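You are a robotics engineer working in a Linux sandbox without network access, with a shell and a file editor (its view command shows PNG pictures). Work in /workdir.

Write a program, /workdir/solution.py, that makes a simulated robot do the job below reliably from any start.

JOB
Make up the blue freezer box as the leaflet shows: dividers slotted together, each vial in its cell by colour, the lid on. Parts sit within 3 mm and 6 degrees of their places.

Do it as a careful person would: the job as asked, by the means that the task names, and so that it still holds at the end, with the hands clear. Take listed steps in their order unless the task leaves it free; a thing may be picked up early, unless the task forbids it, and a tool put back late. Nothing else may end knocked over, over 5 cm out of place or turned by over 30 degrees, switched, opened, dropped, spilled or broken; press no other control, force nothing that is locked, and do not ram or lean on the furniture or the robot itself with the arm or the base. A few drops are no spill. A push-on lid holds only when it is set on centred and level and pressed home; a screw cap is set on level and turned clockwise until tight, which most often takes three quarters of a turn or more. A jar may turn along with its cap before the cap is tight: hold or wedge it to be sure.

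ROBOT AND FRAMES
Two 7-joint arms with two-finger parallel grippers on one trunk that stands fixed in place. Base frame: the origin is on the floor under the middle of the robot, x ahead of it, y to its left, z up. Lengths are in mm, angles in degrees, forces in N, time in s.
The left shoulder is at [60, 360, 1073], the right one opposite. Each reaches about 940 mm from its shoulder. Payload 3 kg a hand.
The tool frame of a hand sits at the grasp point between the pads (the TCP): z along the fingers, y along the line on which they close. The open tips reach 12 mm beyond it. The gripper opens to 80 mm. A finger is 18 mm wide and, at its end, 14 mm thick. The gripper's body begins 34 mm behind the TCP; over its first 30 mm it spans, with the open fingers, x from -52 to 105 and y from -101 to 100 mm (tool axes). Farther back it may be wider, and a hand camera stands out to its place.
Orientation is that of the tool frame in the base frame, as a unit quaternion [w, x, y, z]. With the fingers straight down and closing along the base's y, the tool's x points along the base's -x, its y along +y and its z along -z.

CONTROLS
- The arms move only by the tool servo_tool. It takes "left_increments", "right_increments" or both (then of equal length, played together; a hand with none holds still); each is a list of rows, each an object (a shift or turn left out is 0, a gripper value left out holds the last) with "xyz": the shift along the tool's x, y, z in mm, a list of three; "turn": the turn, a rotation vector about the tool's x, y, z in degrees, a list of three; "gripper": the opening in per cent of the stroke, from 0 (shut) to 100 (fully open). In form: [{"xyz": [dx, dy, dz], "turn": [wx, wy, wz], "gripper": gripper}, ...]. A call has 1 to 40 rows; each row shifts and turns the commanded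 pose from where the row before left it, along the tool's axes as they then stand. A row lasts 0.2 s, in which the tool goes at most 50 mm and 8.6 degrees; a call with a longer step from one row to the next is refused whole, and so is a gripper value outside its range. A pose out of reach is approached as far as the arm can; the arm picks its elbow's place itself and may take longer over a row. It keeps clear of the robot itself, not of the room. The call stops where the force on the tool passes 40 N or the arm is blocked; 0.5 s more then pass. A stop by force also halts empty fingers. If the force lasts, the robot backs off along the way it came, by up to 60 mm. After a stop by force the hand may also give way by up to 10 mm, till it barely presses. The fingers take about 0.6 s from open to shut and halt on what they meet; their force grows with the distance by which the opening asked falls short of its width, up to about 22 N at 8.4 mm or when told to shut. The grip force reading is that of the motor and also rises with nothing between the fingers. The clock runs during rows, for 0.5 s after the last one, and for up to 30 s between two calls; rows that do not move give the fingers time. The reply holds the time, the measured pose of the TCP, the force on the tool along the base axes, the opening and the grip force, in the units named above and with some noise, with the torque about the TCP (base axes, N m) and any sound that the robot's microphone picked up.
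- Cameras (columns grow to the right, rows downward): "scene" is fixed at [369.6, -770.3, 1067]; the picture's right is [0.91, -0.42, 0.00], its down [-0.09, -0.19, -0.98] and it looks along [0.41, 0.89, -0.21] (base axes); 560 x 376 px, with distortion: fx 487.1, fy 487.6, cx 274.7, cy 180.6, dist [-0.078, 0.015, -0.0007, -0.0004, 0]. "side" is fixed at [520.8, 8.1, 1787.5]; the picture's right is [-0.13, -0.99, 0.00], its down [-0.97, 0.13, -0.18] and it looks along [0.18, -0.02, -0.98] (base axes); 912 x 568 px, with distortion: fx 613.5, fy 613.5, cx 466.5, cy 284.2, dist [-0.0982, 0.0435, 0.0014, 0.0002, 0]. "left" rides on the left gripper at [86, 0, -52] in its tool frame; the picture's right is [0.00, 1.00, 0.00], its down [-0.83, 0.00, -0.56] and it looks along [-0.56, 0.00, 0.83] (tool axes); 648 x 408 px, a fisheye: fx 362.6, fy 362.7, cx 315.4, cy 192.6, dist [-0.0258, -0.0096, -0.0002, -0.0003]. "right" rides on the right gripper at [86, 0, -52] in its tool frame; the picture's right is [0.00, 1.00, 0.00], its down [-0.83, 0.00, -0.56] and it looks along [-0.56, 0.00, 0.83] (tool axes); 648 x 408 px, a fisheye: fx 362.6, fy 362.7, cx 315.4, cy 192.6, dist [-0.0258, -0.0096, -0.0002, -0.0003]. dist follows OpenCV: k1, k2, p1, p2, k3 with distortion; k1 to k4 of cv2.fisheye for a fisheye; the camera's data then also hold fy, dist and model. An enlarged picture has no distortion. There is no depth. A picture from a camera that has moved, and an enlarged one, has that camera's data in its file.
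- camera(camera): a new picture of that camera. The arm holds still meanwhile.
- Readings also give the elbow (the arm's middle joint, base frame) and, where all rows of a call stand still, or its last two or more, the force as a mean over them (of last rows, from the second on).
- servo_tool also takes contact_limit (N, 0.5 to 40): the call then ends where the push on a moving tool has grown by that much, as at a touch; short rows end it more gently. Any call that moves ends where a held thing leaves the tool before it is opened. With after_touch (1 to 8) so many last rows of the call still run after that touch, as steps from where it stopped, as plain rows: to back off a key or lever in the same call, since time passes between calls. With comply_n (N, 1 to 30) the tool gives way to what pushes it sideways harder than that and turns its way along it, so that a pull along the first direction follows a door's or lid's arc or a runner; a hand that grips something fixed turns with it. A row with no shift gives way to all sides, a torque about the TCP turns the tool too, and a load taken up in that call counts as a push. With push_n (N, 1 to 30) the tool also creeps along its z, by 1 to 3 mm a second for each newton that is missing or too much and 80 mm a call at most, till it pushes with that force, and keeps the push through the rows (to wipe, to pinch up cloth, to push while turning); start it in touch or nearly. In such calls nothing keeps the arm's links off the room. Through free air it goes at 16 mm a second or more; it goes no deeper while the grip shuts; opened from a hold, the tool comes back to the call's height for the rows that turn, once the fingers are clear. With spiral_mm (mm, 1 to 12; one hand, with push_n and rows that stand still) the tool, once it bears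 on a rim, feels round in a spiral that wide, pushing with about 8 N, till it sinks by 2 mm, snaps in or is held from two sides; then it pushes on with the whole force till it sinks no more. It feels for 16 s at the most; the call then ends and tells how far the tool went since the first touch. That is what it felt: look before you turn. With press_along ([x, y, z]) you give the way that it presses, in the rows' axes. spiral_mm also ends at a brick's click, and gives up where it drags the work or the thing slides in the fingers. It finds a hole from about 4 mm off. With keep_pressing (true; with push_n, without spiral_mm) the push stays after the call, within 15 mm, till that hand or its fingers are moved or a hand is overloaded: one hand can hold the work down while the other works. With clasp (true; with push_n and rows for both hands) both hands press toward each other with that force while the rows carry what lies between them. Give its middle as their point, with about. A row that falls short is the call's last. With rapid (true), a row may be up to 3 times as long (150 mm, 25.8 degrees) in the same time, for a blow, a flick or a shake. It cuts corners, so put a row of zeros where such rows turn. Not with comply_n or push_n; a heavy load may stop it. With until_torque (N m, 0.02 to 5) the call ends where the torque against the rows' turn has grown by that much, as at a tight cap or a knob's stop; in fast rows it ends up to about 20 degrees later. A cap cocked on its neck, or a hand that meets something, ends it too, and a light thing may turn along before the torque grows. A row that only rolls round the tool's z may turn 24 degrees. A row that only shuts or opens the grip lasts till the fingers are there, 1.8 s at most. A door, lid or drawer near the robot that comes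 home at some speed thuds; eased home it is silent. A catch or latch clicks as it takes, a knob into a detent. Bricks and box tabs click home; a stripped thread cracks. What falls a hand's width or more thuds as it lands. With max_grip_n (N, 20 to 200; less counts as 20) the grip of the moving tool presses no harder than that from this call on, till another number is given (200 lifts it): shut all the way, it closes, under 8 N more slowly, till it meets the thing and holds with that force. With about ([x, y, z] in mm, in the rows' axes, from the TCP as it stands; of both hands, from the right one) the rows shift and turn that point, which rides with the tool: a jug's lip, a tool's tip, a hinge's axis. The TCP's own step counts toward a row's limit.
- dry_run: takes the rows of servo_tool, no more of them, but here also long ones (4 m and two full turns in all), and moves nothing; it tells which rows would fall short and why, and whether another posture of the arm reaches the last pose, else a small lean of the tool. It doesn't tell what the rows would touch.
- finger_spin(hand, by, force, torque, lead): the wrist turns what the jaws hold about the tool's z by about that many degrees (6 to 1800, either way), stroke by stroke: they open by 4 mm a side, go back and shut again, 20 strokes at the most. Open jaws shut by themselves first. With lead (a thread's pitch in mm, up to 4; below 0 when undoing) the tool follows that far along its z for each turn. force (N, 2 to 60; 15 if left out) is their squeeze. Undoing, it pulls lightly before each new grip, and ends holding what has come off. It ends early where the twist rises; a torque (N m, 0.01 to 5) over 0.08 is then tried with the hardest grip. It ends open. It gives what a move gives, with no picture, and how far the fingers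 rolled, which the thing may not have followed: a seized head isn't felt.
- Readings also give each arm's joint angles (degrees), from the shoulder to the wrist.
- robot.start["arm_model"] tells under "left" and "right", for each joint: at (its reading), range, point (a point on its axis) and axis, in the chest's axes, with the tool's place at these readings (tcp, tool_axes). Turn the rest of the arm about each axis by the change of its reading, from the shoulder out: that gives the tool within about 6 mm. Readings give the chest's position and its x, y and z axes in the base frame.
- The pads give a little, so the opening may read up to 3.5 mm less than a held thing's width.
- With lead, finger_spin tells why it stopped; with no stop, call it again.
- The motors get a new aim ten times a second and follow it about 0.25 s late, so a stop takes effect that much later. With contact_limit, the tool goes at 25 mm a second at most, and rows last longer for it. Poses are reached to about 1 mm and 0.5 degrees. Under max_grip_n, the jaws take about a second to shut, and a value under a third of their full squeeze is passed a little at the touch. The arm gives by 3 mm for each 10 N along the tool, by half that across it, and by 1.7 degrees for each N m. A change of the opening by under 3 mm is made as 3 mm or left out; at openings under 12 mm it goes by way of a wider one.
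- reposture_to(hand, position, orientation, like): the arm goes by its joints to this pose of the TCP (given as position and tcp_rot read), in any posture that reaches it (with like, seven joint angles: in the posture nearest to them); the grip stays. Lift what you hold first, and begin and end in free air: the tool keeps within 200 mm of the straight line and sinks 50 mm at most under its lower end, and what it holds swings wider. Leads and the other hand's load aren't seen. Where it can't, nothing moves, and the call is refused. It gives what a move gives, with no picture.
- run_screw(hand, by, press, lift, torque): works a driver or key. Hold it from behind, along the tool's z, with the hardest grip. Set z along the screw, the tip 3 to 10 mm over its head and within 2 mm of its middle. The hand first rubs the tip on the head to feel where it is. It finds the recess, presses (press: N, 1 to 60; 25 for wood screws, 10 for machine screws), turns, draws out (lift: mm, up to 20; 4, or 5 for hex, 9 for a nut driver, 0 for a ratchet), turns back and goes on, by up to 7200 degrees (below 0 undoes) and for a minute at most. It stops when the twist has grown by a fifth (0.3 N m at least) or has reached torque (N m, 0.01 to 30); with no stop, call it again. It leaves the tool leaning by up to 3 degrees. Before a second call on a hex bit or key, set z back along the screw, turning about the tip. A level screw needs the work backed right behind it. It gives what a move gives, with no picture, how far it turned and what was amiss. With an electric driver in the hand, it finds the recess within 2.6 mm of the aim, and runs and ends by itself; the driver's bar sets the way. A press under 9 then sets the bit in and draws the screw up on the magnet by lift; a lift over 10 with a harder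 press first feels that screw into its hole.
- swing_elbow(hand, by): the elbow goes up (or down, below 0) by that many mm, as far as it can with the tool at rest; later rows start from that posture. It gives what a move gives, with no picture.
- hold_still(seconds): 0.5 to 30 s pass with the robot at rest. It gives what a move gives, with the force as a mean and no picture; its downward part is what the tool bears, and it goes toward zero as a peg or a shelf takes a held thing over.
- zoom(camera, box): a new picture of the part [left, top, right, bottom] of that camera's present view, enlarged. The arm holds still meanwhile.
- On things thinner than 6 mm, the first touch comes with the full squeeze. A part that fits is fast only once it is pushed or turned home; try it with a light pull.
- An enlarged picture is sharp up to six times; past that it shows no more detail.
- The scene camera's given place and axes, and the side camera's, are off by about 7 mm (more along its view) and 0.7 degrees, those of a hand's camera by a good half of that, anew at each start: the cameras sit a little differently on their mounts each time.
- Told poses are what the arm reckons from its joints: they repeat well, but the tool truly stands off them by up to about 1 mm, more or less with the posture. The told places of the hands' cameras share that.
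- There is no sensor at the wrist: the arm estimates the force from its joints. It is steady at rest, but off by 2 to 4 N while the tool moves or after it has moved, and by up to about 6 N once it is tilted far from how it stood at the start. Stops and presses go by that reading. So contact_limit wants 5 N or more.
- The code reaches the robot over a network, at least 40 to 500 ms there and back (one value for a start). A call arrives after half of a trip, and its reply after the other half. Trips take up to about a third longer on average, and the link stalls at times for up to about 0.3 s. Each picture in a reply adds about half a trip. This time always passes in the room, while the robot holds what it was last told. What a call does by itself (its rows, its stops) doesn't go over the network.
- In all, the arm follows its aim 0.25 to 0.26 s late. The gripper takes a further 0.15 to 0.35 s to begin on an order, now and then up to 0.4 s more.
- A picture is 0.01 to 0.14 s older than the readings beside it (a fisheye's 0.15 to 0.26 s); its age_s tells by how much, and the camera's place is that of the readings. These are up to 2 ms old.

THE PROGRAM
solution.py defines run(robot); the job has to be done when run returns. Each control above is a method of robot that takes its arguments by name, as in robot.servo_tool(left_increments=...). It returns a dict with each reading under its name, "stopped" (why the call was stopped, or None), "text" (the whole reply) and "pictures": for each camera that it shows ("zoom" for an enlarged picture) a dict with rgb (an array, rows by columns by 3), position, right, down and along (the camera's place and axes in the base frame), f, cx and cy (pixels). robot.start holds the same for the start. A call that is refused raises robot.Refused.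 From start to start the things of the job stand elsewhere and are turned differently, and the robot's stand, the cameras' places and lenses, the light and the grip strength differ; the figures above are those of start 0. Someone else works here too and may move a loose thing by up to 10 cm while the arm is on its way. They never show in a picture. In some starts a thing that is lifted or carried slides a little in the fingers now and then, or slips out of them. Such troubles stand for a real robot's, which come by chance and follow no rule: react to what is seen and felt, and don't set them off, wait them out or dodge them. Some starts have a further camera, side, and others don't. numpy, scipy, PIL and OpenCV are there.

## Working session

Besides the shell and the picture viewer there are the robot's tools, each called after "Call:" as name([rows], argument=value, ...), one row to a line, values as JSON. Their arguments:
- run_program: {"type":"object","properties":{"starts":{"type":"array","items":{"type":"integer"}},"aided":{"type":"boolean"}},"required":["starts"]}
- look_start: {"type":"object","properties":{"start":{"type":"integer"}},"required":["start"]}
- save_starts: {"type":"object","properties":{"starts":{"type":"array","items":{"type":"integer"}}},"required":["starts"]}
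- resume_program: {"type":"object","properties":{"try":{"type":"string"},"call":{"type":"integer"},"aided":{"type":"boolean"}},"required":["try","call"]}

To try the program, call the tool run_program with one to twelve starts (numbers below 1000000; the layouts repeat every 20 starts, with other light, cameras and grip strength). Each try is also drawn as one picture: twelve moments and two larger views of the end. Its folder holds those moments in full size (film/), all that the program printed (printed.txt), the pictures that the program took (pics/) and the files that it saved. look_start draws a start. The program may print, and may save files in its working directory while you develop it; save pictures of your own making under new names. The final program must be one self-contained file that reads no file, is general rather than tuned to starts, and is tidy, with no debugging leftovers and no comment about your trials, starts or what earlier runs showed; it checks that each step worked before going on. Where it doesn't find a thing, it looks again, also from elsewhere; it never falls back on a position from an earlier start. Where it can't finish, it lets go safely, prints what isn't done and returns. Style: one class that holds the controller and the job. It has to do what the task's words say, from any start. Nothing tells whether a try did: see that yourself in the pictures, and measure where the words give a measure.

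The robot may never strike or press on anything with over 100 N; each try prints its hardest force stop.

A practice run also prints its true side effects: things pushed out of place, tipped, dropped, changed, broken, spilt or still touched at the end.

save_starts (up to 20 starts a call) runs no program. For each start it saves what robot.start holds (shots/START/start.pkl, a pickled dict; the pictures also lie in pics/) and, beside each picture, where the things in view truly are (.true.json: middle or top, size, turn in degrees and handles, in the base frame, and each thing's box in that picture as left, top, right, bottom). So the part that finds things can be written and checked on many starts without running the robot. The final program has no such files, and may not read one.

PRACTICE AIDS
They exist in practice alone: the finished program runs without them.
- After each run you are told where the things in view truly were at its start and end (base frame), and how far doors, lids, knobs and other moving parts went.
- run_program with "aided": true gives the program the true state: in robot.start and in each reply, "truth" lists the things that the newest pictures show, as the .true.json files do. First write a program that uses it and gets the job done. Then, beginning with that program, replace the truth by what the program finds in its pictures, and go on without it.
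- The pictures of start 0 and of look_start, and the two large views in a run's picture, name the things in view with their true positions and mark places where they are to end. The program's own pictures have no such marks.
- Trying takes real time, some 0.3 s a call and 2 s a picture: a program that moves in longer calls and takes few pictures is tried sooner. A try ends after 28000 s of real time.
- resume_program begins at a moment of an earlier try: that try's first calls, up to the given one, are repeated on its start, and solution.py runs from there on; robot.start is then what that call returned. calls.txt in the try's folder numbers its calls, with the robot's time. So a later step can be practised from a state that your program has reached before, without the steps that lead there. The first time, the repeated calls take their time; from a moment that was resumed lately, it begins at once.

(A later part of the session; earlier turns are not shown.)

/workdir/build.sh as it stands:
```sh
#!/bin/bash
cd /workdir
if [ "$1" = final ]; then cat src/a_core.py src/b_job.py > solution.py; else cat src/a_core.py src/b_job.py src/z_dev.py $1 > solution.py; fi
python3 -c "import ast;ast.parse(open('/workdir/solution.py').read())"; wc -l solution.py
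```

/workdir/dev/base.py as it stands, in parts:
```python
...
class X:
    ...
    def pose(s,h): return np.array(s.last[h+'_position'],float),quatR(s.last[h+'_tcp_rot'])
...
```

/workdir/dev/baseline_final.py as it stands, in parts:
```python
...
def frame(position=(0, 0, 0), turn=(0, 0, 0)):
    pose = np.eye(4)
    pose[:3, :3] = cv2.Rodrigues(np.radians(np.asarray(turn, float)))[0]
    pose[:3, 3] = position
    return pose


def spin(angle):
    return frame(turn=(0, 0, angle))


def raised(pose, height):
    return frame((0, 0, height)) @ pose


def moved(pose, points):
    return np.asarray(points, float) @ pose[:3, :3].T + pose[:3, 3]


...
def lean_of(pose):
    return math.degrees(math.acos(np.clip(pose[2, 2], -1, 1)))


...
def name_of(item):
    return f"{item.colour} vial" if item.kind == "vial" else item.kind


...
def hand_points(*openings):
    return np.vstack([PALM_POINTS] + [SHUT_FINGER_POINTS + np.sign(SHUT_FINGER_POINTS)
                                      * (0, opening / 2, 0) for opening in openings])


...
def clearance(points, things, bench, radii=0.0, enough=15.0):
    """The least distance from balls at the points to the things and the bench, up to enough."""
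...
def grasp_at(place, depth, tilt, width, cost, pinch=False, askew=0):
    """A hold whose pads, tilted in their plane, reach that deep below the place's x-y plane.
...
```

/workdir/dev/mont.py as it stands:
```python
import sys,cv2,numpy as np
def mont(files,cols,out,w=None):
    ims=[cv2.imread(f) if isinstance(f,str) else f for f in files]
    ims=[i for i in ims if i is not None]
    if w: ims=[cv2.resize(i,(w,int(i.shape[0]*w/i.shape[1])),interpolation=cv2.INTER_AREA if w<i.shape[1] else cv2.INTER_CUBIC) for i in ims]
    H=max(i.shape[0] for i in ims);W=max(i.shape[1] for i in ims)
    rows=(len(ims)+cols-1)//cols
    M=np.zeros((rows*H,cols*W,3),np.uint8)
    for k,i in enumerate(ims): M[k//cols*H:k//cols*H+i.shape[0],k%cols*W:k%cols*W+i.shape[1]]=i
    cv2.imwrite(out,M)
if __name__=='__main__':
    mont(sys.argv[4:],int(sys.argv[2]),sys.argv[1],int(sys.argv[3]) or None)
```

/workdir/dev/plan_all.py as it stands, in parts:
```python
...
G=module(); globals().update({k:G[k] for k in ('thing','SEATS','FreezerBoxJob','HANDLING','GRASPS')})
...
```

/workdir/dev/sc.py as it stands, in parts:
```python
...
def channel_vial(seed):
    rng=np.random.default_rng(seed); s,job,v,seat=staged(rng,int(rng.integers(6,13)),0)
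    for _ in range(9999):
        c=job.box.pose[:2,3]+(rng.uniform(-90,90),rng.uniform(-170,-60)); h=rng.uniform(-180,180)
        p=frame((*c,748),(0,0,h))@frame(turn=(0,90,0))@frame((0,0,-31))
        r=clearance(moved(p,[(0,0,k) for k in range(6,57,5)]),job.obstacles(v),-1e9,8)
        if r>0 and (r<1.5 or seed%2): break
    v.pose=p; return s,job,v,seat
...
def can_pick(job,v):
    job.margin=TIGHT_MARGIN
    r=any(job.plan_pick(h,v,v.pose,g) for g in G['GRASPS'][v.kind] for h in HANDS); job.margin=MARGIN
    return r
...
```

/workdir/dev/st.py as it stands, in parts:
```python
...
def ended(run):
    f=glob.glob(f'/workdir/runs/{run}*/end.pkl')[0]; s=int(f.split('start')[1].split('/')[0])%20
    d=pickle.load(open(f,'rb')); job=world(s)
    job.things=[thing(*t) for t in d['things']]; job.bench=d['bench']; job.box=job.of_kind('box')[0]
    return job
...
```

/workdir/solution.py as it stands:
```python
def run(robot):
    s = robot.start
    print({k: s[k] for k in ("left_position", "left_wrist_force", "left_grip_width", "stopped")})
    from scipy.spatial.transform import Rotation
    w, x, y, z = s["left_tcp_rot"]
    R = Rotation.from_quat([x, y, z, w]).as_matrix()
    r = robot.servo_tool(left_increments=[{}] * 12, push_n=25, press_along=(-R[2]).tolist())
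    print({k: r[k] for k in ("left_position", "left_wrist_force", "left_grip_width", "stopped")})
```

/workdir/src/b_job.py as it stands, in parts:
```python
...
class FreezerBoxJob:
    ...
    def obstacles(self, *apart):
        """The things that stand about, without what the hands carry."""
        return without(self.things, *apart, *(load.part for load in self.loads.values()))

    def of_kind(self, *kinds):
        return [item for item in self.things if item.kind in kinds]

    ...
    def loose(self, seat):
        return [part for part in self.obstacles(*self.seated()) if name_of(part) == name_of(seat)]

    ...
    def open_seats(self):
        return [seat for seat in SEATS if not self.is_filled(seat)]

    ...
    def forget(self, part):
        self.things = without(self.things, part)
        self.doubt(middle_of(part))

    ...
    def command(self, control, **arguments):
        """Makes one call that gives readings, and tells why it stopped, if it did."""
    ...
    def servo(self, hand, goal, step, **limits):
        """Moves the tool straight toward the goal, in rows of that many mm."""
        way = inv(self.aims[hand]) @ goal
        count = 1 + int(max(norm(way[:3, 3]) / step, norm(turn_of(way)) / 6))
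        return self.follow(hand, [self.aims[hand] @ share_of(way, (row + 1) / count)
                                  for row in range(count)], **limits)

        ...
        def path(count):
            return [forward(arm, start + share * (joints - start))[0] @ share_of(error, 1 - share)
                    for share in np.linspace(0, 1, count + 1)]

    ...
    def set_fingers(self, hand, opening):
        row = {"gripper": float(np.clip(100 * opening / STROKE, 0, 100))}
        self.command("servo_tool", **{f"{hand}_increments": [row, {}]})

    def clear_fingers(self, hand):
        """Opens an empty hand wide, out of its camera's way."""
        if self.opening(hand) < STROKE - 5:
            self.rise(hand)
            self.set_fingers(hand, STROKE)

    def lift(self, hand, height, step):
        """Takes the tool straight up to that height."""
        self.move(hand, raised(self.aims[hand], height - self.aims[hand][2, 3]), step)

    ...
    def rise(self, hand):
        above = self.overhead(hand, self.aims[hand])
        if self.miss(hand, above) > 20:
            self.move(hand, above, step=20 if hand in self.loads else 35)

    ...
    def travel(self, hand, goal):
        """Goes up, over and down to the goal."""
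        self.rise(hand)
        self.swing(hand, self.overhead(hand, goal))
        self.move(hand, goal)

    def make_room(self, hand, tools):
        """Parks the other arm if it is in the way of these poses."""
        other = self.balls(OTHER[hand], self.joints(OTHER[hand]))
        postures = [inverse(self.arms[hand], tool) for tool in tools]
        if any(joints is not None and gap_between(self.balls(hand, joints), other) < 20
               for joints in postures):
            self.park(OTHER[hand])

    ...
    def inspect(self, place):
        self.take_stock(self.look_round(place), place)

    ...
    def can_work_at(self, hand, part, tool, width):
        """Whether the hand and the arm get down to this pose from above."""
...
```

```bash
cd /workdir/dev; cat plan_all.py; cat > t55.py <<'EOF'
from sc import *
import sys
base=G['GRASPS']['vial']
def ends(depths,shifts,tilts):
    return [grasp_at(frame((0,0,VIAL_HEIGHT/2),(0,90,0))@spin(turn)@frame((x,0,0)),d,tilt,VIAL_HEIGHT,7) for turn in (-90,90) for d in depths for x in shifts for tilt in tilts]
def askew(angles):
    out=[]
    for z,r,c in ((55,CAP_RADIUS,1),(35,8,2),(18,8,3)):
      for s in (-1,1):
        for tilt in (0,15,30,45):
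          for a in angles:
            g=grasp_at(frame((0,0,z),(0,s*90,0))@spin(a),5.2,-s*tilt,2*r/np.cos(np.radians(a))+12*abs(np.tan(np.radians(a))),c); out.append(g)
    return out
def shallow():
    return [grasp_at(frame((0,0,z),(0,s*90,0)),1.5,-s*tilt,2*r,c) for z,r,c in ((55,CAP_RADIUS,1),(35,8,2),(18,8,3),(8,8,3)) for s in (-1,1) for tilt in (-30,-15,0,15,30,45,60)]
def rolled():
    return [grasp_at(frame((0,0,z),(0,0,roll))@frame(turn=(0,s*90,0)),5.2,-s*tilt,2*r,c) for z,r,c in ((55,CAP_RADIUS,1),(35,8,2),(18,8,3)) for s in (-1,1) for tilt in (0,30) for roll in (0,)]
sets=dict(ends_shallow=ends((-3,),(0,),(-30,-15,0,15,30)),ends_shift=ends((5.2,-3),(-9,9),(-30,-15,0,15,30)),ends_45=ends((5.2,-3),(0,),(-45,45)),askew=askew((-40,-20,20,40)),shallow=shallow())
for seed in range(int(sys.argv[1]),int(sys.argv[2])):
    s,job,v,seat=channel_vial(seed); G['GRASPS']['vial']=base
    if can_pick(job,v): print(seed,'ok',flush=True); continue
    r=[]
    for k,g in sets.items():
        G['GRASPS']['vial']=g
        if can_pick(job,v): r.append(k)
    print(seed,'layout',s,r,flush=True)
EOF
(python3 t55.py 0 25 > /tmp/a.txt 2>&1 &  python3 t55.py 25 50 > /tmp/b.txt 2>&1; wait); cat /tmp/a.txt /tmp/b.txt | grep -v ok
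```

```text
"""offline planner check on truth"""
import sys,io,contextlib
from replay import module
from dv import *
G=module(); globals().update({k:G[k] for k in ('thing','SEATS','FreezerBoxJob','HANDLING','GRASPS')})
BOX={0:(768,0),1:(618,50),16:(618,50),2:(718,100),17:(718,100),19:(718,100),3:(818,-50),4:(668,100),5:(668,100),6:(668,0),13:(668,0),7:(768,-50),8:(768,-50),9:(718,-50),10:(818,150),11:(768,100),12:(768,150),14:(718,0),15:(668,50),18:(818,50)}
def world(s,heading=180):
    st=pickle.load(open(f'/workdir/shots/{s}/start.pkl','rb'))
    job=FreezerBoxJob(SimpleNamespace(start=st)); job.bench=740
    job.box=thing('box',frame((*BOX[s],762),(0,0,-90)))
    job.things=[job.box,thing('leaflet',frame((BOX[s][0]+235,BOX[s][1],875),(0,0,-90))@frame(turn=(61,0,0)))]
    T=truth(s)
    for t in T:
        n,c,y=t['name'],t['centre'],t['yaw']
        if n.endswith('board'): job.things.append(thing(n,frame((*c[:2],740),(0,0,y))))
        elif n.endswith('divider'): job.things.append(thing(n,frame((*c[:2],750),(0,0,y))))
        elif n=='box lid': job.things.append(thing('lid',frame((*c[:2],750),(0,0,y)),'blue'))
        elif n.endswith('vial'):
            job.things.append(thing('vial',frame(c,(0,0,heading))@frame(turn=(0,t['tilt'],0))@frame((0,0,-31)),n.split()[0]))
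    for kind in ('vial board','divider board'):
        if not job.of_kind(kind):
            f=[f for f in sorted(glob.glob('/workdir/runs/*/end.pkl')) if int(f.split('start')[1].split('/')[0])%20==s and 'start40' not in f]
            if f: job.things+=[thing(*t) for t in pickle.load(open(f[-1],'rb'))['things'] if t[0]==kind]
    return job
def desc(p): return f"{p.hand[0]}{lean_of(p.tool@FINGERS_DOWN):.0f}"+(f"/{lean_of(p.put.tool@FINGERS_DOWN):.0f}g{p.put.gap:.0f}" if hasattr(p,'put') else '')+f"c{p.cost:.1f}"
if __name__=='__main__':
  for s in map(int,sys.argv[1:]):
    job=world(s); out=[]; t0=time.time()
    # lying vials: pick the heading that is free of the boards
    for v in job.of_kind('vial'):
        if lean_of(v.pose)>45:
            c=moved(v.pose,(0,0,31)); l=lean_of(v.pose)
            opts=[frame(c,(0,0,h))@frame(turn=(0,l,0))@frame((0,0,-31)) for h in range(0,360,15)]
            ok=[p for p in opts if clearance(moved(p,[(0,0,z) for z in range(0,63,6)]),job.obstacles(v),-1e9,8)>-1] or opts
            v.pose=ok[np.random.default_rng(s).integers(len(ok))]; out.append(f'[{v.colour} lies {np.degrees(np.arctan2(v.pose[1,2],v.pose[0,2])):.0f}]')
    for seat in SEATS:
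        goal=job.box.pose@seat.pose; parts=job.loose(seat)
        if not parts: out.append('-'); job.things.append(thing(seat.kind,goal,seat.colour)); continue
        t=time.time(); p=job.plan_fetch(parts,goal)
        if p is None: out.append(seat.kind[:2]+':NONE'); parts[0].pose=goal; continue
        direct=hasattr(p,'put') and norm((p.put.tool@inv(p.grasp.pose)-goal)[:3,3])<1
        out.append(seat.kind[:2]+':'+('' if direct else 'RELAY ')+desc(p)+(f'({time.time()-t:.0f}s)' if time.time()-t>4 else '')); p.part.pose=goal
    print(s,BOX[s],' '.join(out),f'{time.time()-t0:.0f}s',flush=True)
1 layout 10 ['ends_shallow', 'ends_shift', 'ends_45']
3 layout 1 []
6 layout 10 []
7 layout 12 []
8 layout 6 ['ends_shallow', 'ends_shift', 'ends_45', 'askew', 'shallow']
9 layout 17 ['askew', 'shallow']
10 layout 19 []
16 layout 11 ['askew', 'shallow']
17 layout 16 []
19 layout 8 ['shallow']
25 layout 3 []
26 layout 9 ['askew', 'shallow']
30 layout 4 ['askew', 'shallow']
32 layout 3 ['askew', 'shallow']
33 layout 8 ['ends_shallow', 'ends_shift', 'ends_45']
34 layout 0 ['shallow']
36 layout 3 []
38 layout 9 ['askew']
40 layout 14 ['askew']
41 layout 19 []
44 layout 2 ['shallow']
45 layout 11 ['ends_shift']
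46 layout 18 []
47 layout 14 ['ends_shallow', 'ends_shift', 'shallow']
49 layout 7 ['ends_shallow', 'ends_shift', 'askew']
```

```bash
cd /workdir/dev; cat replay.py; for x in "025_start115 133" "025_start105 167" "025_start101 564"; do set -- $x; grep -n "\[$2\]" ../runs/$1/log.txt | tail -2 | cut -c1-170; grep "^ *$2[ .:]" ../runs/$1/calls.txt | cut -c1-150; done; tail -3 ../runs/025_start115/calls.txt | cut -c1-150
```

```text
"""python3 dev/replay.py RUN [first last [filter]] : replays a run's record through src/, drawing fits between those calls"""
import sys,pickle,glob,os,numpy as np,cv2
sys.path.insert(0,'/workdir/dev')
def load(run):
    out=[]
    with open(run+'/record.pkl','rb') as f:
        while True:
            try: out.append(pickle.load(f))
            except Exception: break
    return out
class Done(BaseException): pass
class Replay:
    replay=True
    class Refused(Exception): pass
    def __init__(s,run,last=10**9):
        s.rec=load(run); s.start=s.rec[0][2]; s.i=0; s.last=last; s.n=0
        for p in s.start['pictures'].values(): p['rgb']=cv2.imdecode(p['rgb'],1)
        s.pics=[f for f in sorted(glob.glob(run+'/pics/*.png'),key=lambda f:int(os.path.basename(f).split('_')[0])) if not os.path.basename(f).startswith('000')]
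    def __getattr__(s,name):
        def call(**a):
            s.i+=1
            if s.i>=len(s.rec) or s.n>=s.last: raise Done()
            n,b,r=s.rec[s.i]
            if n=='refused': raise s.Refused(r['text'])
            if n!=name: print('DIVERGED at',s.i,name,'recorded',n); raise Done()
            s.n+=1
            for p in r['pictures'].values(): p['rgb']=cv2.imread(s.pics.pop(0))[...,::-1].copy()
            return r
        return call
def module(src=None):
    G={'__name__':'sol'}
    text=open(src).read() if src else ''.join(open('/workdir/src/'+f).read() for f in ('a_core.py','b_job.py','z_dev.py'))
    exec(compile(text,'/workdir/solution.py','exec'),G); return G
def overlay(G,view,it,things,z=2,crop=True,text=''):
    im=(255*(view.rgb/255.)**0.7).astype(np.uint8)[...,::-1].copy()
    m=G['match'](view,it,[o for o in things if o is not it],2)
    P=G['project'](view,G['moved'](it.pose,it.shape.corners))
    lo=np.maximum(P.min(0)-30,0).astype(int); hi=np.minimum(P.max(0)+30,view.size).astype(int)
    if not crop or (hi-lo).min()<20: lo=np.zeros(2,int); hi=view.size
    z=480/(hi-lo).max()
    im=cv2.resize(im[lo[1]:hi[1],lo[0]:hi[0]],None,fx=z,fy=z,interpolation=cv2.INTER_CUBIC)
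    if m is not None:
        e=G['moved'](it.pose,m.edges); a=(G['project'](view,e[:,0]*.75+e[:,1]*.25)-lo+.5)*z-.5; b=(G['project'](view,e[:,0]*.25+e[:,1]*.75)-lo+.5)*z-.5
        for i in range(len(a)):
            ok=m.strength[i]>0.3 and abs(m.offset[i])<1
            cv2.line(im,tuple((a[i]*16).astype(int)),tuple((b[i]*16).astype(int)),(0,255,0) if ok else (255,0,255),1,cv2.LINE_AA,4)
    cv2.putText(im,text,(3,14),0,.45,(0,255,255),1,cv2.LINE_AA)
    return im
if __name__=='__main__':
    from mont import mont
    import re,io,contextlib
    run=glob.glob('/workdir/runs/'+sys.argv[1]+'*')[0]
    first,last=(int(sys.argv[2]),int(sys.argv[3])) if len(sys.argv)>3 else (0,10**9)
    pat=sys.argv[4] if len(sys.argv)>4 else '.'
    G=module(run+'/solution.py' if os.environ.get('OLD') else None); ims=[]
    def hook(views,item,things,q,caller):
        n=G['_LOG'].calls
        if first<=n<=last and re.search(pat,caller+' '+item.kind) and len(ims)<36:
            for v in views: ims.append(overlay(G,v,item,things,crop=not os.environ.get('FULL'),text=f'{n} {caller} {item.kind} {q:.2f}'))
    G['_LOG'].hook=hook
    buf=io.StringIO()
    try:
        with contextlib.redirect_stdout(buf): G['run'](Replay(run,last))
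    except Done: pass
    on=first==0
    for l in buf.getvalue().split('\n'):
        m=re.match(r'\s+\[(\d+)\]',l)
        if m: on=int(m.group(1))>=first
        if on and not os.environ.get('QUIET') or 'DIVERGED' in l: print(l)
    if ims:
        c=int(os.environ.get('COLS',4)); mont(ims[:c*8],c,'/tmp/m.png')
177:   [133] fit look_at_box  box n=1 q=0.96 at [668.71  50.34 762.97] yaw -90.0 lean 0.0 d [-0.29  0.31 -0.27] [-0.03  0.01 -0.  ]
178:   [133] fit set_in  long divider n=2 q=0.90 at [679.97  49.66 763.27] yaw -90.0 lean 0.3 d [0.36 0.17 0.02] [ 0.26 -0.03 -0.02]
133 238.5 s zoom
243:   [167] fit find_stray_divider  long divider n=4 q=0.41 at [650.44  94.07 772.43] yaw -90.5 lean 12.6 d [-5.6   0.83  6.76] [-12.54  -0.77  -0.47]
244:   [167] fit find_stray_divider  long divider n=4 q=0.39 at [651.61  90.4  776.74] yaw -90.5 lean 12.1 d [-1.75  1.76  1.13] [-12.05  -0.41  -0.41]
167 263.2 s camera
644:   [564] fit fit_vial red vial n=4 q=0.55 at [628.69   3.35 753.6 ] yaw 119.3 lean 92.6 d [ 2.34 -1.78 -1.71] [ 1.91  2.57 -0.01]
645:   [564] fit fit_vial red vial n=4 q=0.45 at [606.88 -31.27 775.08] yaw 156.6 lean 116.3 d [ 2.78 -0.77 -2.71] [-12.81  26.55  -0.02]
564 835.2 s camera
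134 246.5 s servo_tool
135 249.3 s reposture_to
136 252.3 s reposture_to
```

```bash
cd /workdir/dev; cat > body_drag.py <<'EOF'


def _truth(job, hand, near):
    job.command("hold_still", seconds=0.5)
    r = job.robot.camera(camera=hand)
    for t in r.get("truth") or []:
        if norm(np.array(t["centre"])[:2] - near[:2]) < 160:
            print("TRUTH", t["name"], t["centre"], t["yaw"], t.get("tilt"))


def _drag(job, part, local, shift, force):
    point = moved(part.pose, local)
    best = None
    for hand, yaw, tilt in itertools.product(HANDS, range(0, 360, 15), (0, -15, 15, -30, 30, -45, 45)):
        tool = frame(point) @ spin(yaw) @ frame(turn=(0, tilt, 0)) @ FINGERS_DOWN @ frame((0, 0, -12))
        strain = max(job.strain(hand, frame(s * shift) @ tool) for s in (0, 1))
        if strain < np.inf:
            room = min(clearance(moved(frame(s * shift) @ raised(tool, 3), hand_points(0)), job.obstacles(part), -np.inf, enough=6) for s in np.linspace(0, 1, 7))
            cost = strain - room
            if (best is None or cost < best[0]) and all(job.can_work_at(hand, part, frame(s * shift) @ tool, 0) for s in (0, 1)):
                best = cost, hand, tool, room, yaw, tilt
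    _, hand, tool, room, yaw, tilt = best
    print("PLAN", hand, room, yaw, tilt, point)
    job.make_room(hand, [tool])
    job.rise(hand)
    job.set_fingers(hand, 0)
    job.travel(hand, raised(tool, 25))
    _truth(job, hand, point)
    print(job.servo(hand, raised(tool, -6), step=2.5, contact_limit=5))
    way = inv(job.aims[hand])[:3, :3] @ shift
    n = int(norm(shift) / 4)
    job.command("servo_tool", **{f"{hand}_increments": [{}] * 3 + [{"xyz": (way / n).tolist()}] * n}, push_n=force,
                press_along=(-job.tool(hand)[2, :3]).tolist())
    print(job.readings["text"][:400])
    job.aims[hand] = job.tool(hand)
    job.lift(hand, job.aims[hand][2, 3] + 40, 8)
    _truth(job, hand, point)
    job.clear_fingers(hand)
    job.forget(part)
    job.inspect(point + shift)
    job.doubts = []


def _main(job):
    seat = job.open_seats()[0]
    part = job.loose(seat)[0]
    print("PART", name_of(part), part.pose)
    if part.kind == "vial":
        axis = part.pose[:3, 2] * (1, 1, 0)
        up = inv(part.pose)[:3, 2]
        _drag(job, part, (0, 0, 31) + 8 * up * (1, 1, 0), np.array([-100.0, 0, 0]), 5)
    else:
        axis = part.pose[:3, 0] * (1, 1, 0)
        axis *= np.sign(axis[1])
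        if abs(part.pose[2, 2]) > 0.3:
            _drag(job, part, (0, 0, 20), 120 * axis, 5)
        else:
            _drag(job, part, (0, 0, 20), np.array([0, -60.0, 0]), 5)
    print("AFTER", [(moved(p.pose, (0, 0, 20)), lean_of(p.pose)) for p in job.loose(seat)])
EOF
time python3 resume_build.py 025_start115 133 body_drag.py
```

```text
2078 solution.py
real	0m32.646s
user	0m51.397s
sys	0m0.410s
```

Call:
resume_program(try="025_start115", call=133, aided=true)

```text
start 115: the program ran to its end; ended at 285 s after 25 calls; force stops 0; side effects: none; picture: runs/029_start115/film.png
truly, at the start (base frame, mm): long divider middle [680.0, 285.0, 770.0], turned -90.0 degrees; long divider middle [718.0, 285.0, 770.0], turned -90.0 degrees; short divider middle [598.0, 330.0, 770.0], turned -90.0 degrees; short divider middle [598.0, 240.0, 770.0], turned -90.0 degrees; short divider middle [638.0, 330.0, 770.0], turned -90.0 degrees; short divider middle [638.0, 240.0, 770.0], turned -90.0 degrees; red vial middle [582.0, -120.0, 781.0], turned -90.0 degrees; yellow vial middle [582.0, -160.0, 781.0], turned -90.0 degrees; purple vial middle [582.0, -200.0, 781.0], turned -90.0 degrees; green vial middle [582.0, -240.0, 781.0], turned -90.0 degrees; purple vial middle [622.0, -85.0, 771.0], turned -76.0 degrees; red vial middle [620.0, -180.0, 781.0], turned -90.0 degrees; yellow vial middle [535.0, -218.0, 771.0], turned -76.0 degrees; box lid middle [700.0, -180.0, 783.0], turned -90.0 degrees; vial board middle [648.0, -180.0, 755.0], turned -90.0 degrees; divider board middle [648.0, 285.0, 751.0], turned -90.0 degrees
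truly, at the end (base frame, mm): long divider middle [666.0, 371.0, 756.0], turned -89.0 degrees; long divider middle [680.0, 50.0, 782.0], turned -90.0 degrees; short divider middle [598.0, 330.0, 770.0], turned -90.0 degrees; short divider middle [598.0, 240.0, 770.0], turned -90.0 degrees; short divider middle [638.0, 330.0, 770.0], turned -90.0 degrees; short divider middle [638.0, 240.0, 770.0], turned -90.0 degrees; red vial middle [582.0, -120.0, 781.0], turned -90.0 degrees; yellow vial middle [582.0, -160.0, 781.0], turned -90.0 degrees; purple vial middle [582.0, -200.0, 781.0], turned -90.0 degrees; green vial middle [582.0, -240.0, 781.0], turned -90.0 degrees; purple vial middle [622.0, -85.0, 771.0], turned -76.0 degrees; red vial middle [620.0, -180.0, 781.0], turned -90.0 degrees; yellow vial middle [535.0, -218.0, 771.0], turned -76.0 degrees; box lid middle [700.0, -180.0, 783.0], turned -90.0 degrees; divider board middle [648.0, 285.0, 751.0], turned -90.0 degrees; vial board middle [648.0, -180.0, 755.0], turned -90.0 degrees

right_wrist_f
TRUTH long divider [666.0, 371.0, 756.0] -89.0 90
TRUTH short divider [598.0, 330.0, 770.0] -90.0 0
TRUTH short divider [598.0, 240.0, 770.0] -90.0 0
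TRUTH short divider [638.0, 330.0, 770.0] -90.0 0
TRUTH short divider [638.0, 240.0, 770.0] -90.0 0
TRUTH divider board [648.0, 285.0, 751.0] -90.0 0
AFTER [(array([665.79, 370.23, 756.51]), 92.9089017715886)]
real 344 cpu 10 sim 284.1
```

```bash
cd /workdir/runs/029_start115; grep -v 'fit ' log.txt | cut -c1-220 | head -50; cd /workdir/dev;  python3 resume_build.py 025_start105 167 body_drag.py
```

```text
PART long divider [[ -0.    -0.5   -0.87 681.22]
 [ -1.     0.01  -0.   284.69]
 [  0.01   0.87  -0.5  768.78]
 [  0.     0.     0.     1.  ]]
PLAN left 3.6749646739923714 0 -15 [663.9  284.67 758.78]
   [1] t=241.6 servo left [679.8, 52.2, 930.5] w 12.7 F [-0.4, -1.9, -1.6]  
   [2] t=243.2 servo left [679.7, 51.8, 930.6] w 0.0 F [-0.5, -1.8, -1.1]  
   [3] t=245.9 repos left [661.4, 284.3, 930.2] w 0.0 F [2.9, -0.7, -1.3]  
   [4] t=248.1 servo left [660.9, 284.1, 794.7] w 0.0 F [-1.5, -3.5, -0.4]  
TRUTH long divider [663.0, 285.0, 759.0] -90.0 112
TRUTH short divider [598.0, 330.0, 770.0] -90.0 0
TRUTH short divider [598.0, 240.0, 770.0] -90.0 0
TRUTH short divider [638.0, 330.0, 770.0] -90.0 0
TRUTH short divider [638.0, 240.0, 770.0] -90.0 0
TRUTH divider board [648.0, 285.0, 751.0] -90.0 0
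   [7] t=252.7 servo left [661.7, 284.4, 773.7] w 0.0 F [-0.5, -2.9, 0.7] {'contact_limit': 5} stopped in row 11 (left hand): the force on the tool changed by as much as was asked; the commanded pose now lies on the row'
stopped in row 11 (left hand): the force on the tool changed by as much as was asked; the commanded pose now lies on the row's line, as far along as the tool got
   [8] t=259.9 servo left [662.1, 403.2, 764.8] w 0.0 F [-1.5, -2.2, 4.6] {'push_n': 5} 
time: 259.9
left_position: [662.1, 403.2, 764.8]
left_tcp_rot: [0.13, 0.001, 0.992, -0.002]
left_wrist_force: [-1.5, -2.2, 4.6]
left_torque: [-0.03, -0.14, 0.32]
left_grip_width: 0.0
left_gripper_force: 19.4
left_joint angles: [-9.2, 37.3, 4.0, 122.7, -6.0, 5.2, -0.7]
left_elbow: [315.2, 396.2, 1274.0]
right_position: [543.1, -97.2, 958.6]
right_tcp_rot: [0.225, -0.409, 0.878, 0.105]
right_wrist_f
   [9] t=261.9 servo left [661.5, 403.1, 803.0] w 0.0 F [-0.1, 1.2, 0.5]  
TRUTH long divider [666.0, 371.0, 756.0] -89.0 90
TRUTH short divider [598.0, 330.0, 770.0] -90.0 0
TRUTH short divider [598.0, 240.0, 770.0] -90.0 0
TRUTH short divider [638.0, 330.0, 770.0] -90.0 0
TRUTH short divider [638.0, 240.0, 770.0] -90.0 0
TRUTH divider board [648.0, 285.0, 751.0] -90.0 0
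   [12] t=265.3 servo left [661.2, 403.2, 928.0] w 0.0 F [-0.1, -1.1, 0.2]  
   [13] t=267.3 servo left [661.5, 402.4, 928.8] w 79.6 F [0.1, -1.2, 1.5]  
   [14] t=270.1 repos left [579.2, 500.2, 963.6] w 79.6 F [-1.0, -0.2, 1.9]  
   [17] t=273.7 repos left [656.6, 423.5, 999.7] w 79.6 F [-0.4, 0.3, 0.4]  
   [20] t=277.9 repos left [590.3, 399.2, 988.5] w 79.6 F [-0.4, -1.6, -2.0]  
   [23] t=282.8 repos left [629.8, 280.4, 963.6] w 79.6 F [1.0, -0.5, -0.1]  
AFTER [(array([665.79, 370.23, 756.51]), 92.9089017715886)]
real 344 cpu 10 sim 284.1
2078 solution.py
```

Call:
resume_program(try="025_start105", call=167, aided=true)

```text
start 105: the program ran to its end; ended at 263 s after 0 calls; force stops 0; side effects: none; picture: runs/030_start105/film.png
truly, at the start (base frame, mm): long divider middle [681.0, 345.0, 770.0], turned -82.0 degrees; long divider middle [718.0, 350.0, 770.0], turned -82.0 degrees; short divider middle [593.0, 378.0, 770.0], turned -82.0 degrees; short divider middle [605.0, 289.0, 770.0], turned -82.0 degrees; short divider middle [633.0, 383.0, 770.0], turned -82.0 degrees; short divider middle [645.0, 294.0, 770.0], turned -82.0 degrees; red vial middle [596.0, -8.0, 748.0], turned 3.0 degrees; yellow vial middle [581.0, -108.0, 781.0], turned -87.0 degrees; purple vial middle [584.0, -148.0, 781.0], turned -87.0 degrees; green vial middle [586.0, -187.0, 781.0], turned -87.0 degrees; purple vial middle [618.0, -85.0, 781.0], turned -87.0 degrees; red vial middle [620.0, -125.0, 781.0], turned -87.0 degrees; yellow vial middle [538.0, -216.0, 771.0], turned 107.0 degrees; box lid middle [700.0, -121.0, 783.0], turned -87.0 degrees; vial board middle [648.0, -124.0, 755.0], turned -87.0 degrees; divider board middle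 [649.0, 340.0, 751.0], turned -82.0 degrees
truly, at the end (base frame, mm): long divider middle [767.0, 99.0, 741.0], turned -68.0 degrees; long divider middle [679.0, 100.0, 782.0], turned -90.0 degrees; short divider middle [593.0, 378.0, 770.0], turned -82.0 degrees; short divider middle [605.0, 289.0, 770.0], turned -82.0 degrees; short divider middle [633.0, 383.0, 770.0], turned -82.0 degrees; short divider middle [645.0, 294.0, 770.0], turned -82.0 degrees; red vial middle [596.0, -8.0, 748.0], turned 3.0 degrees; yellow vial middle [581.0, -108.0, 781.0], turned -87.0 degrees; purple vial middle [584.0, -148.0, 781.0], turned -87.0 degrees; green vial middle [586.0, -187.0, 781.0], turned -87.0 degrees; purple vial middle [618.0, -85.0, 781.0], turned -87.0 degrees; red vial middle [620.0, -125.0, 781.0], turned -87.0 degrees; yellow vial middle [538.0, -216.0, 771.0], turned 107.0 degrees; box lid middle [700.0, -121.0, 783.0], turned -87.0 degrees; freezer box middle [668.0, 100.0, 775.0], turned -90.0 degrees; chill block middle [668.0, 100.0, 754.0], turned -90.0 degrees
PART long divider [[  0.37  -0.05  -0.93 786.14]
Traceback (most recent call last):
TypeError: cannot unpack non-iterable NoneType object
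real 335 cpu 3 sim 263.2
```

```bash
cd /workdir/dev; cat > t56.py <<'EOF'
from sc import *
job=ended('025_start105'); part=job.loose(job.open_seats()[0])[0]
L=job.of_kind('leaflet')[0]; print(moved(L.pose,[(-210,-148.5,0),(210,-148.5,0),(0,148.5,0)]))
point=moved(part.pose,(0,0,20))
for shift in (np.zeros(3),np.array([0,-60.,0]),np.array([0,60.,0])):
  print(shift)
  for hand,yaw,tilt in itertools.product(HANDS,range(0,360,15),(0,-15,15,-30,30,-45,45)):
    tool=frame(point+shift)@spin(yaw)@frame(turn=(0,tilt,0))@FINGERS_DOWN@frame((0,0,-12))
    s=job.strain(hand,tool)
    room=clearance(moved(raised(tool,3),hand_points(0)),job.obstacles(part),-np.inf,enough=6)
    if room>1 and s<np.inf and job.can_work_at(hand,part,tool,0): print('  ',hand[0],yaw,tilt,round(room,1),end=';')
  print()
EOF
python3 t56.py
```

```text
[[ 775.72  233.71  753.45]
 [ 823.21 -183.59  751.57]
 [ 942.38   40.15 1012.43]]
[0. 0. 0.]

[  0. -60.   0.]
   l 0 0 1.8;   l 15 0 1.5;   l 15 -15 3.8;   r 15 -15 3.8;
[ 0. 60.  0.]
   l 345 -15 3.9;
```

```bash
cd /workdir/runs/029_start115; ls pics film; python3 - <<'EOF'
import cv2,glob,sys
sys.path.insert(0,'/workdir/dev')
from mont import mont
fs=sorted(glob.glob('pics/*.png'))[-6:]
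ims=[cv2.imread(f) for f in fs]
mont([cv2.resize(i,None,fx=1.2,fy=1.2) for i in ims],2,'/tmp/m.png')
EOF
```

```text
film:
00_0s.png
01_24s.png
02_40s.png
03_56s.png
04_75s.png
05_92s.png
06_117s.png
07_144s.png
08_172s.png
09_205s.png
10_242s.png
11_285s.png

pics:
161_zoom.json
161_zoom.png
168_left.json
168_left.png
174_left.json
174_left.png
179_left.json
179_left.png
183_left.json
183_left.png
186_left.json
186_left.png
189_left.json
189_left.png
```

View /tmp/m.png

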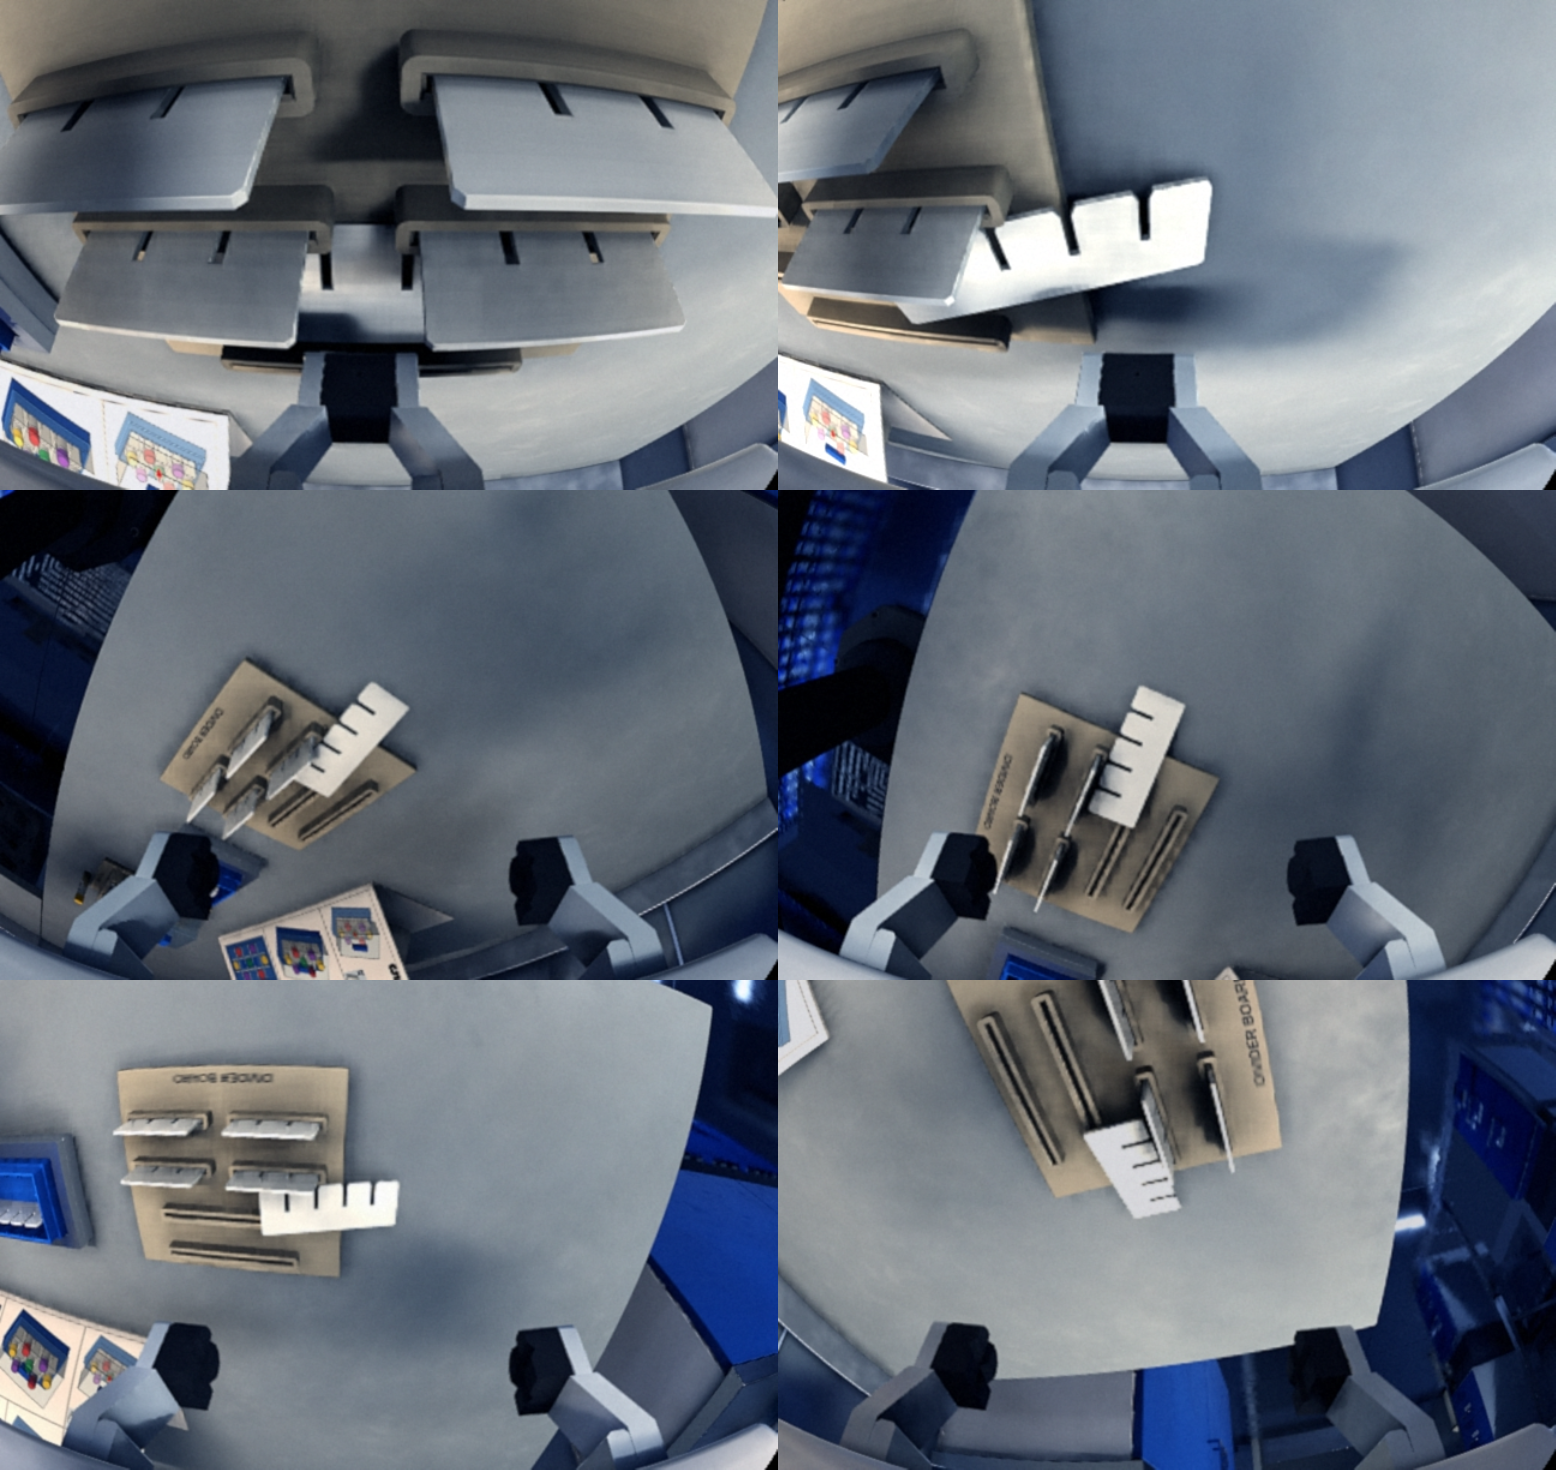

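```bash
cd /workdir/dev; python3 - <<'EOF'
s=open('body_drag.py').read()
s=s.replace("_drag(job, part, (0, 0, 31) + 8 * up * (1, 1, 0), np.array([-100.0, 0, 0]), 5)","_drag(job, part, (0, 0, 42 if axis[0] < 0 else 15) + 8 * up * (1, 1, 0), np.array([-90.0, 0, 0]), 5)")
open('body_drag.py','w').write(s)
EOF
python3 resume_build.py 025_start101 564 body_drag.py
```

```text
2078 solution.py
```

Call:
resume_program(try="025_start101", call=564, aided=true)

```text
start 101: the program ran to its end; ended at 879 s after 25 calls; force stops 0; side effects: none; picture: runs/031_start101/film.png
truly, at the start (base frame, mm): long divider middle [616.0, 287.0, 770.0], turned -85.0 degrees; long divider middle [654.0, 291.0, 770.0], turned -85.0 degrees; short divider middle [530.0, 325.0, 770.0], turned -85.0 degrees; short divider middle [538.0, 235.0, 770.0], turned -85.0 degrees; short divider middle [570.0, 328.0, 770.0], turned -85.0 degrees; short divider middle [578.0, 239.0, 770.0], turned -85.0 degrees; red vial middle [546.0, -88.0, 781.0], turned -95.0 degrees; yellow vial middle [543.0, -128.0, 781.0], turned -95.0 degrees; purple vial middle [539.0, -168.0, 781.0], turned -95.0 degrees; green vial middle [535.0, -207.0, 781.0], turned -95.0 degrees; purple vial middle [582.0, -111.0, 781.0], turned -95.0 degrees; red vial middle [579.0, -151.0, 781.0], turned -95.0 degrees; yellow vial middle [494.0, -189.0, 771.0], turned 150.0 degrees; box lid middle [658.0, -159.0, 783.0], turned -95.0 degrees; vial board middle [606.0, -154.0, 755.0], turned -95.0 degrees; divider board middle [584.0, 285.0, 751.0], turned -85.0 degrees
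truly, at the end (base frame, mm): long divider middle [629.0, 50.0, 782.0], turned -89.0 degrees; long divider middle [606.0, 50.0, 782.0], turned -89.0 degrees; short divider middle [618.0, 16.0, 782.0], turned 1.0 degrees; short divider middle [618.0, 39.0, 782.0], turned -179.0 degrees; short divider middle [618.0, 61.0, 782.0], turned 1.0 degrees; short divider middle [618.0, 83.0, 782.0], turned 1.0 degrees; red vial middle [641.0, 72.0, 793.0], turned -77.0 degrees; yellow vial middle [617.0, 94.0, 793.0], turned -75.0 degrees; purple vial middle [595.0, 71.0, 793.0], turned -26.0 degrees; green vial middle [618.0, 50.0, 793.0], turned -53.0 degrees; purple vial middle [641.0, 27.0, 793.0], turned -97.0 degrees; red vial middle [589.0, -54.0, 748.0], turned 96.0 degrees; yellow vial middle [619.0, 5.0, 793.0], turned 164.0 degrees; box lid middle [658.0, -159.0, 783.0], turned -95.0 degrees; freezer box middle [618.0, 50.0, 775.0], turned -89.0 degrees; chill block middle [618.0, 50.0, 754.0], turned -90.0 degrees
en vial [618.0, 50.0, 793.0] -53.0 0
TRUTH purple vial [641.0, 27.0, 793.0] -97.0 0
TRUTH red vial [589.0, -54.0, 748.0] 96.0 89
TRUTH yellow vial [619.0, 5.0, 793.0] 164.0 0
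TRUTH box lid [658.0, -159.0, 783.0] -95.0 0
TRUTH vial board [606.0, -154.0, 755.0] -95.0 0
TRUTH freezer box [618.0, 50.0, 775.0] -89.0 0
AFTER [(array([578.62, -55.9 , 748.31]), 87.31320177180633)]
real 941 cpu 7 sim 878.6
```

```bash
cd /workdir/runs/031_start101; grep -v 'fit ' log.txt | grep -v 'TRUTH [^r]' | cut -c1-160 | head -40
```

```text
PART red vial [[ -0.04  -0.27   0.96 602.89]
 [ -0.02   0.96   0.27 -61.7 ]
 [ -1.    -0.01  -0.04 750.88]
 [  0.     0.     0.     1.  ]]
PLAN left 2.6460214273577165 285 0 [617.61 -57.54 758.29]
   [1] t=840.4 servo left [494.7, -68.8, 971.2] w 0.0 F [0.5, 0.3, 2.0]  
   [2] t=844.3 repos left [618.6, -57.5, 930.6] w 0.0 F [-0.1, -0.3, 0.8]  
   [3] t=846.3 servo left [617.9, -57.8, 795.2] w 0.0 F [-0.4, -0.6, 1.1]  
TRUTH red vial [641.0, 72.0, 793.0] -77.0 0
TRUTH red vial [632.0, -52.0, 748.0] 106.0 89
   [6] t=850.8 servo left [618.1, -57.7, 768.8] w 0.0 F [0.6, 0.3, 1.2] {'contact_limit': 5} stopped in row 13 (left hand): the force on the tool changed by as 
stopped in row 13 (left hand): the force on the tool changed by as much as was asked; the commanded pose now lies on the row's line, as far along as the tool go
   [7] t=856.5 servo left [529.4, -56.5, 762.5] w 0.0 F [0.1, -0.7, 1.2] {'push_n': 5} 
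time: 856.5
left_position: [529.4, -56.5, 762.5]
left_tcp_rot: [-0.001, 0.607, 0.794, 0.001]
left_wrist_force: [0.1, -0.7, 1.2]
left_torque: [0.28, -0.02, -0.09]
left_grip_width: 0.0
left_gripper_force: 24.0
left_joint angles: [40.5, 41.4, 1.1, 107.4, -1.7, 31.4, -32.0]
left_elbow: [265.1, 183.1, 1256.2]
right_position: [645.4, -259.4, 1016.5]
right_tcp_rot: [-0.168, 0.715, -0.653, -0.184]
right_w
   [8] t=858.3 servo left [528.4, -56.2, 802.4] w 0.0 F [0.4, -0.2, 1.0]  
TRUTH red vial [641.0, 72.0, 793.0] -77.0 0
TRUTH red vial [589.0, -54.0, 748.0] 96.0 89
   [11] t=861.1 servo left [529.1, -55.7, 930.5] w 0.0 F [0.8, -1.1, 0.3]  
   [12] t=862.7 servo left [529.2, -55.8, 930.6] w 80.0 F [0.8, -0.9, 0.6]  
   [13] t=865.2 repos left [430.3, 413.9, 1070.8] w 80.0 F [0.9, -0.4, 0.5]  
   [14] t=866.5 repos right [556.8, -182.6, 963.4] w 79.6 F [0.0, -0.1, -0.7]  
   [17] t=871.0 repos right [464.5, -97.9, 988.4] w 79.6 F [1.6, 1.2, 0.6]  
   [20] t=874.5 repos right [510.4, -44.7, 999.9] w 79.6 F [1.2, -0.3, 0.5]  
   [23] t=877.4 repos right [406.1, -13.8, 963.7] w 79.6 F [1.5, 1.7, 1.1]  
AFTER [(array([578.62, -55.9 , 748.31]), 87.31320177180633)]
real 941 cpu 7 sim 878.6
```

```bash
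cd /workdir/dev; grep -n 'INJECT\|UNKNOWN\|Trying\|Giving' ../runs/025_start106/log.txt | tail -12 | cut -c1-150; grep -h 'lid' ../runs/02[2-5]*/log.txt | grep 'UNKNOWN' | sort -u -k4 | cut -c1-120 | head -20; grep -c 'INJECT lid' ../runs/*/log.txt | grep -v ':0'; ls ../runs/025_start106/*.pkl; cat ds.py
```

```text
679:INJECT vial
680:Trying again: the yellow vial slipped from the fingers.
844:INJECT lid
845:Trying again: the lid slipped from the fingers.
853:   [695] UNKNOWN box lid at (674.0, -104.0, 804.0) tilt 36 off 999
860:   [708] UNKNOWN box lid at (674.0, -104.0, 804.0) tilt 36 off 999
869:   [721] UNKNOWN box lid at (674.0, -104.0, 804.0) tilt 36 off 999
876:   [734] UNKNOWN box lid at (674.0, -104.0, 804.0) tilt 36 off 999
884:   [747] UNKNOWN box lid at (674.0, -104.0, 804.0) tilt 36 off 999
906:   [795] UNKNOWN box lid at (674.0, -104.0, 804.0) tilt 36 off 999
914:   [808] UNKNOWN box lid at (674.0, -104.0, 804.0) tilt 36 off 999
928:Giving up: no lid is to be seen.
   [695] UNKNOWN box lid at (674.0, -104.0, 804.0) tilt 36 off 999
   [680] UNKNOWN box lid at (791.0, -132.0, 792.0) tilt 9 off 4
../runs/025_start100/log.txt:1
../runs/025_start102/log.txt:1
../runs/025_start106/log.txt:1
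../runs/025_start106/end.pkl
../runs/025_start106/record.pkl
../runs/025_start106/stock100.pkl
../runs/025_start106/stock163.pkl
../runs/025_start106/stock276.pkl
../runs/025_start106/stock537.pkl
../runs/025_start106/stock695.pkl
../runs/025_start106/stock708.pkl
../runs/025_start106/stock721.pkl
../runs/025_start106/stock734.pkl
../runs/025_start106/stock747.pkl
../runs/025_start106/stock759.pkl
../runs/025_start106/stock771.pkl
../runs/025_start106/stock783.pkl
../runs/025_start106/stock795.pkl
../runs/025_start106/stock808.pkl
../runs/025_start106/stock820.pkl
../runs/025_start106/stock832.pkl
../runs/025_start106/stock844.pkl
"""loads dumped take_stock moments"""
from replay import *
from types import SimpleNamespace
G=module(); globals().update({k:v for k,v in G.items() if not k.startswith('__') and k not in('run',)})
G['fit']=G['_fit']; fit=G['_fit']
def moment(f):
    d=pickle.load(open(f,'rb'))
    for v in d['views']:
        v.rgb=cv2.imdecode(v.rgb,1); v.tones=cv2.GaussianBlur(np.sqrt(v.rgb.astype(np.float32)+8),(0,0),0.7)
    job=G['FreezerBoxJob'].__new__(G['FreezerBoxJob'])
    job.things=[G['thing'](*t) for t in d['things']]; job.bench=d['bench']; job.box=job.of_kind('box')[0]
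    job.loads={}; job.misses=[]; job.doubts=[]
    return job,d['views'],d['where'],d['truth']
```

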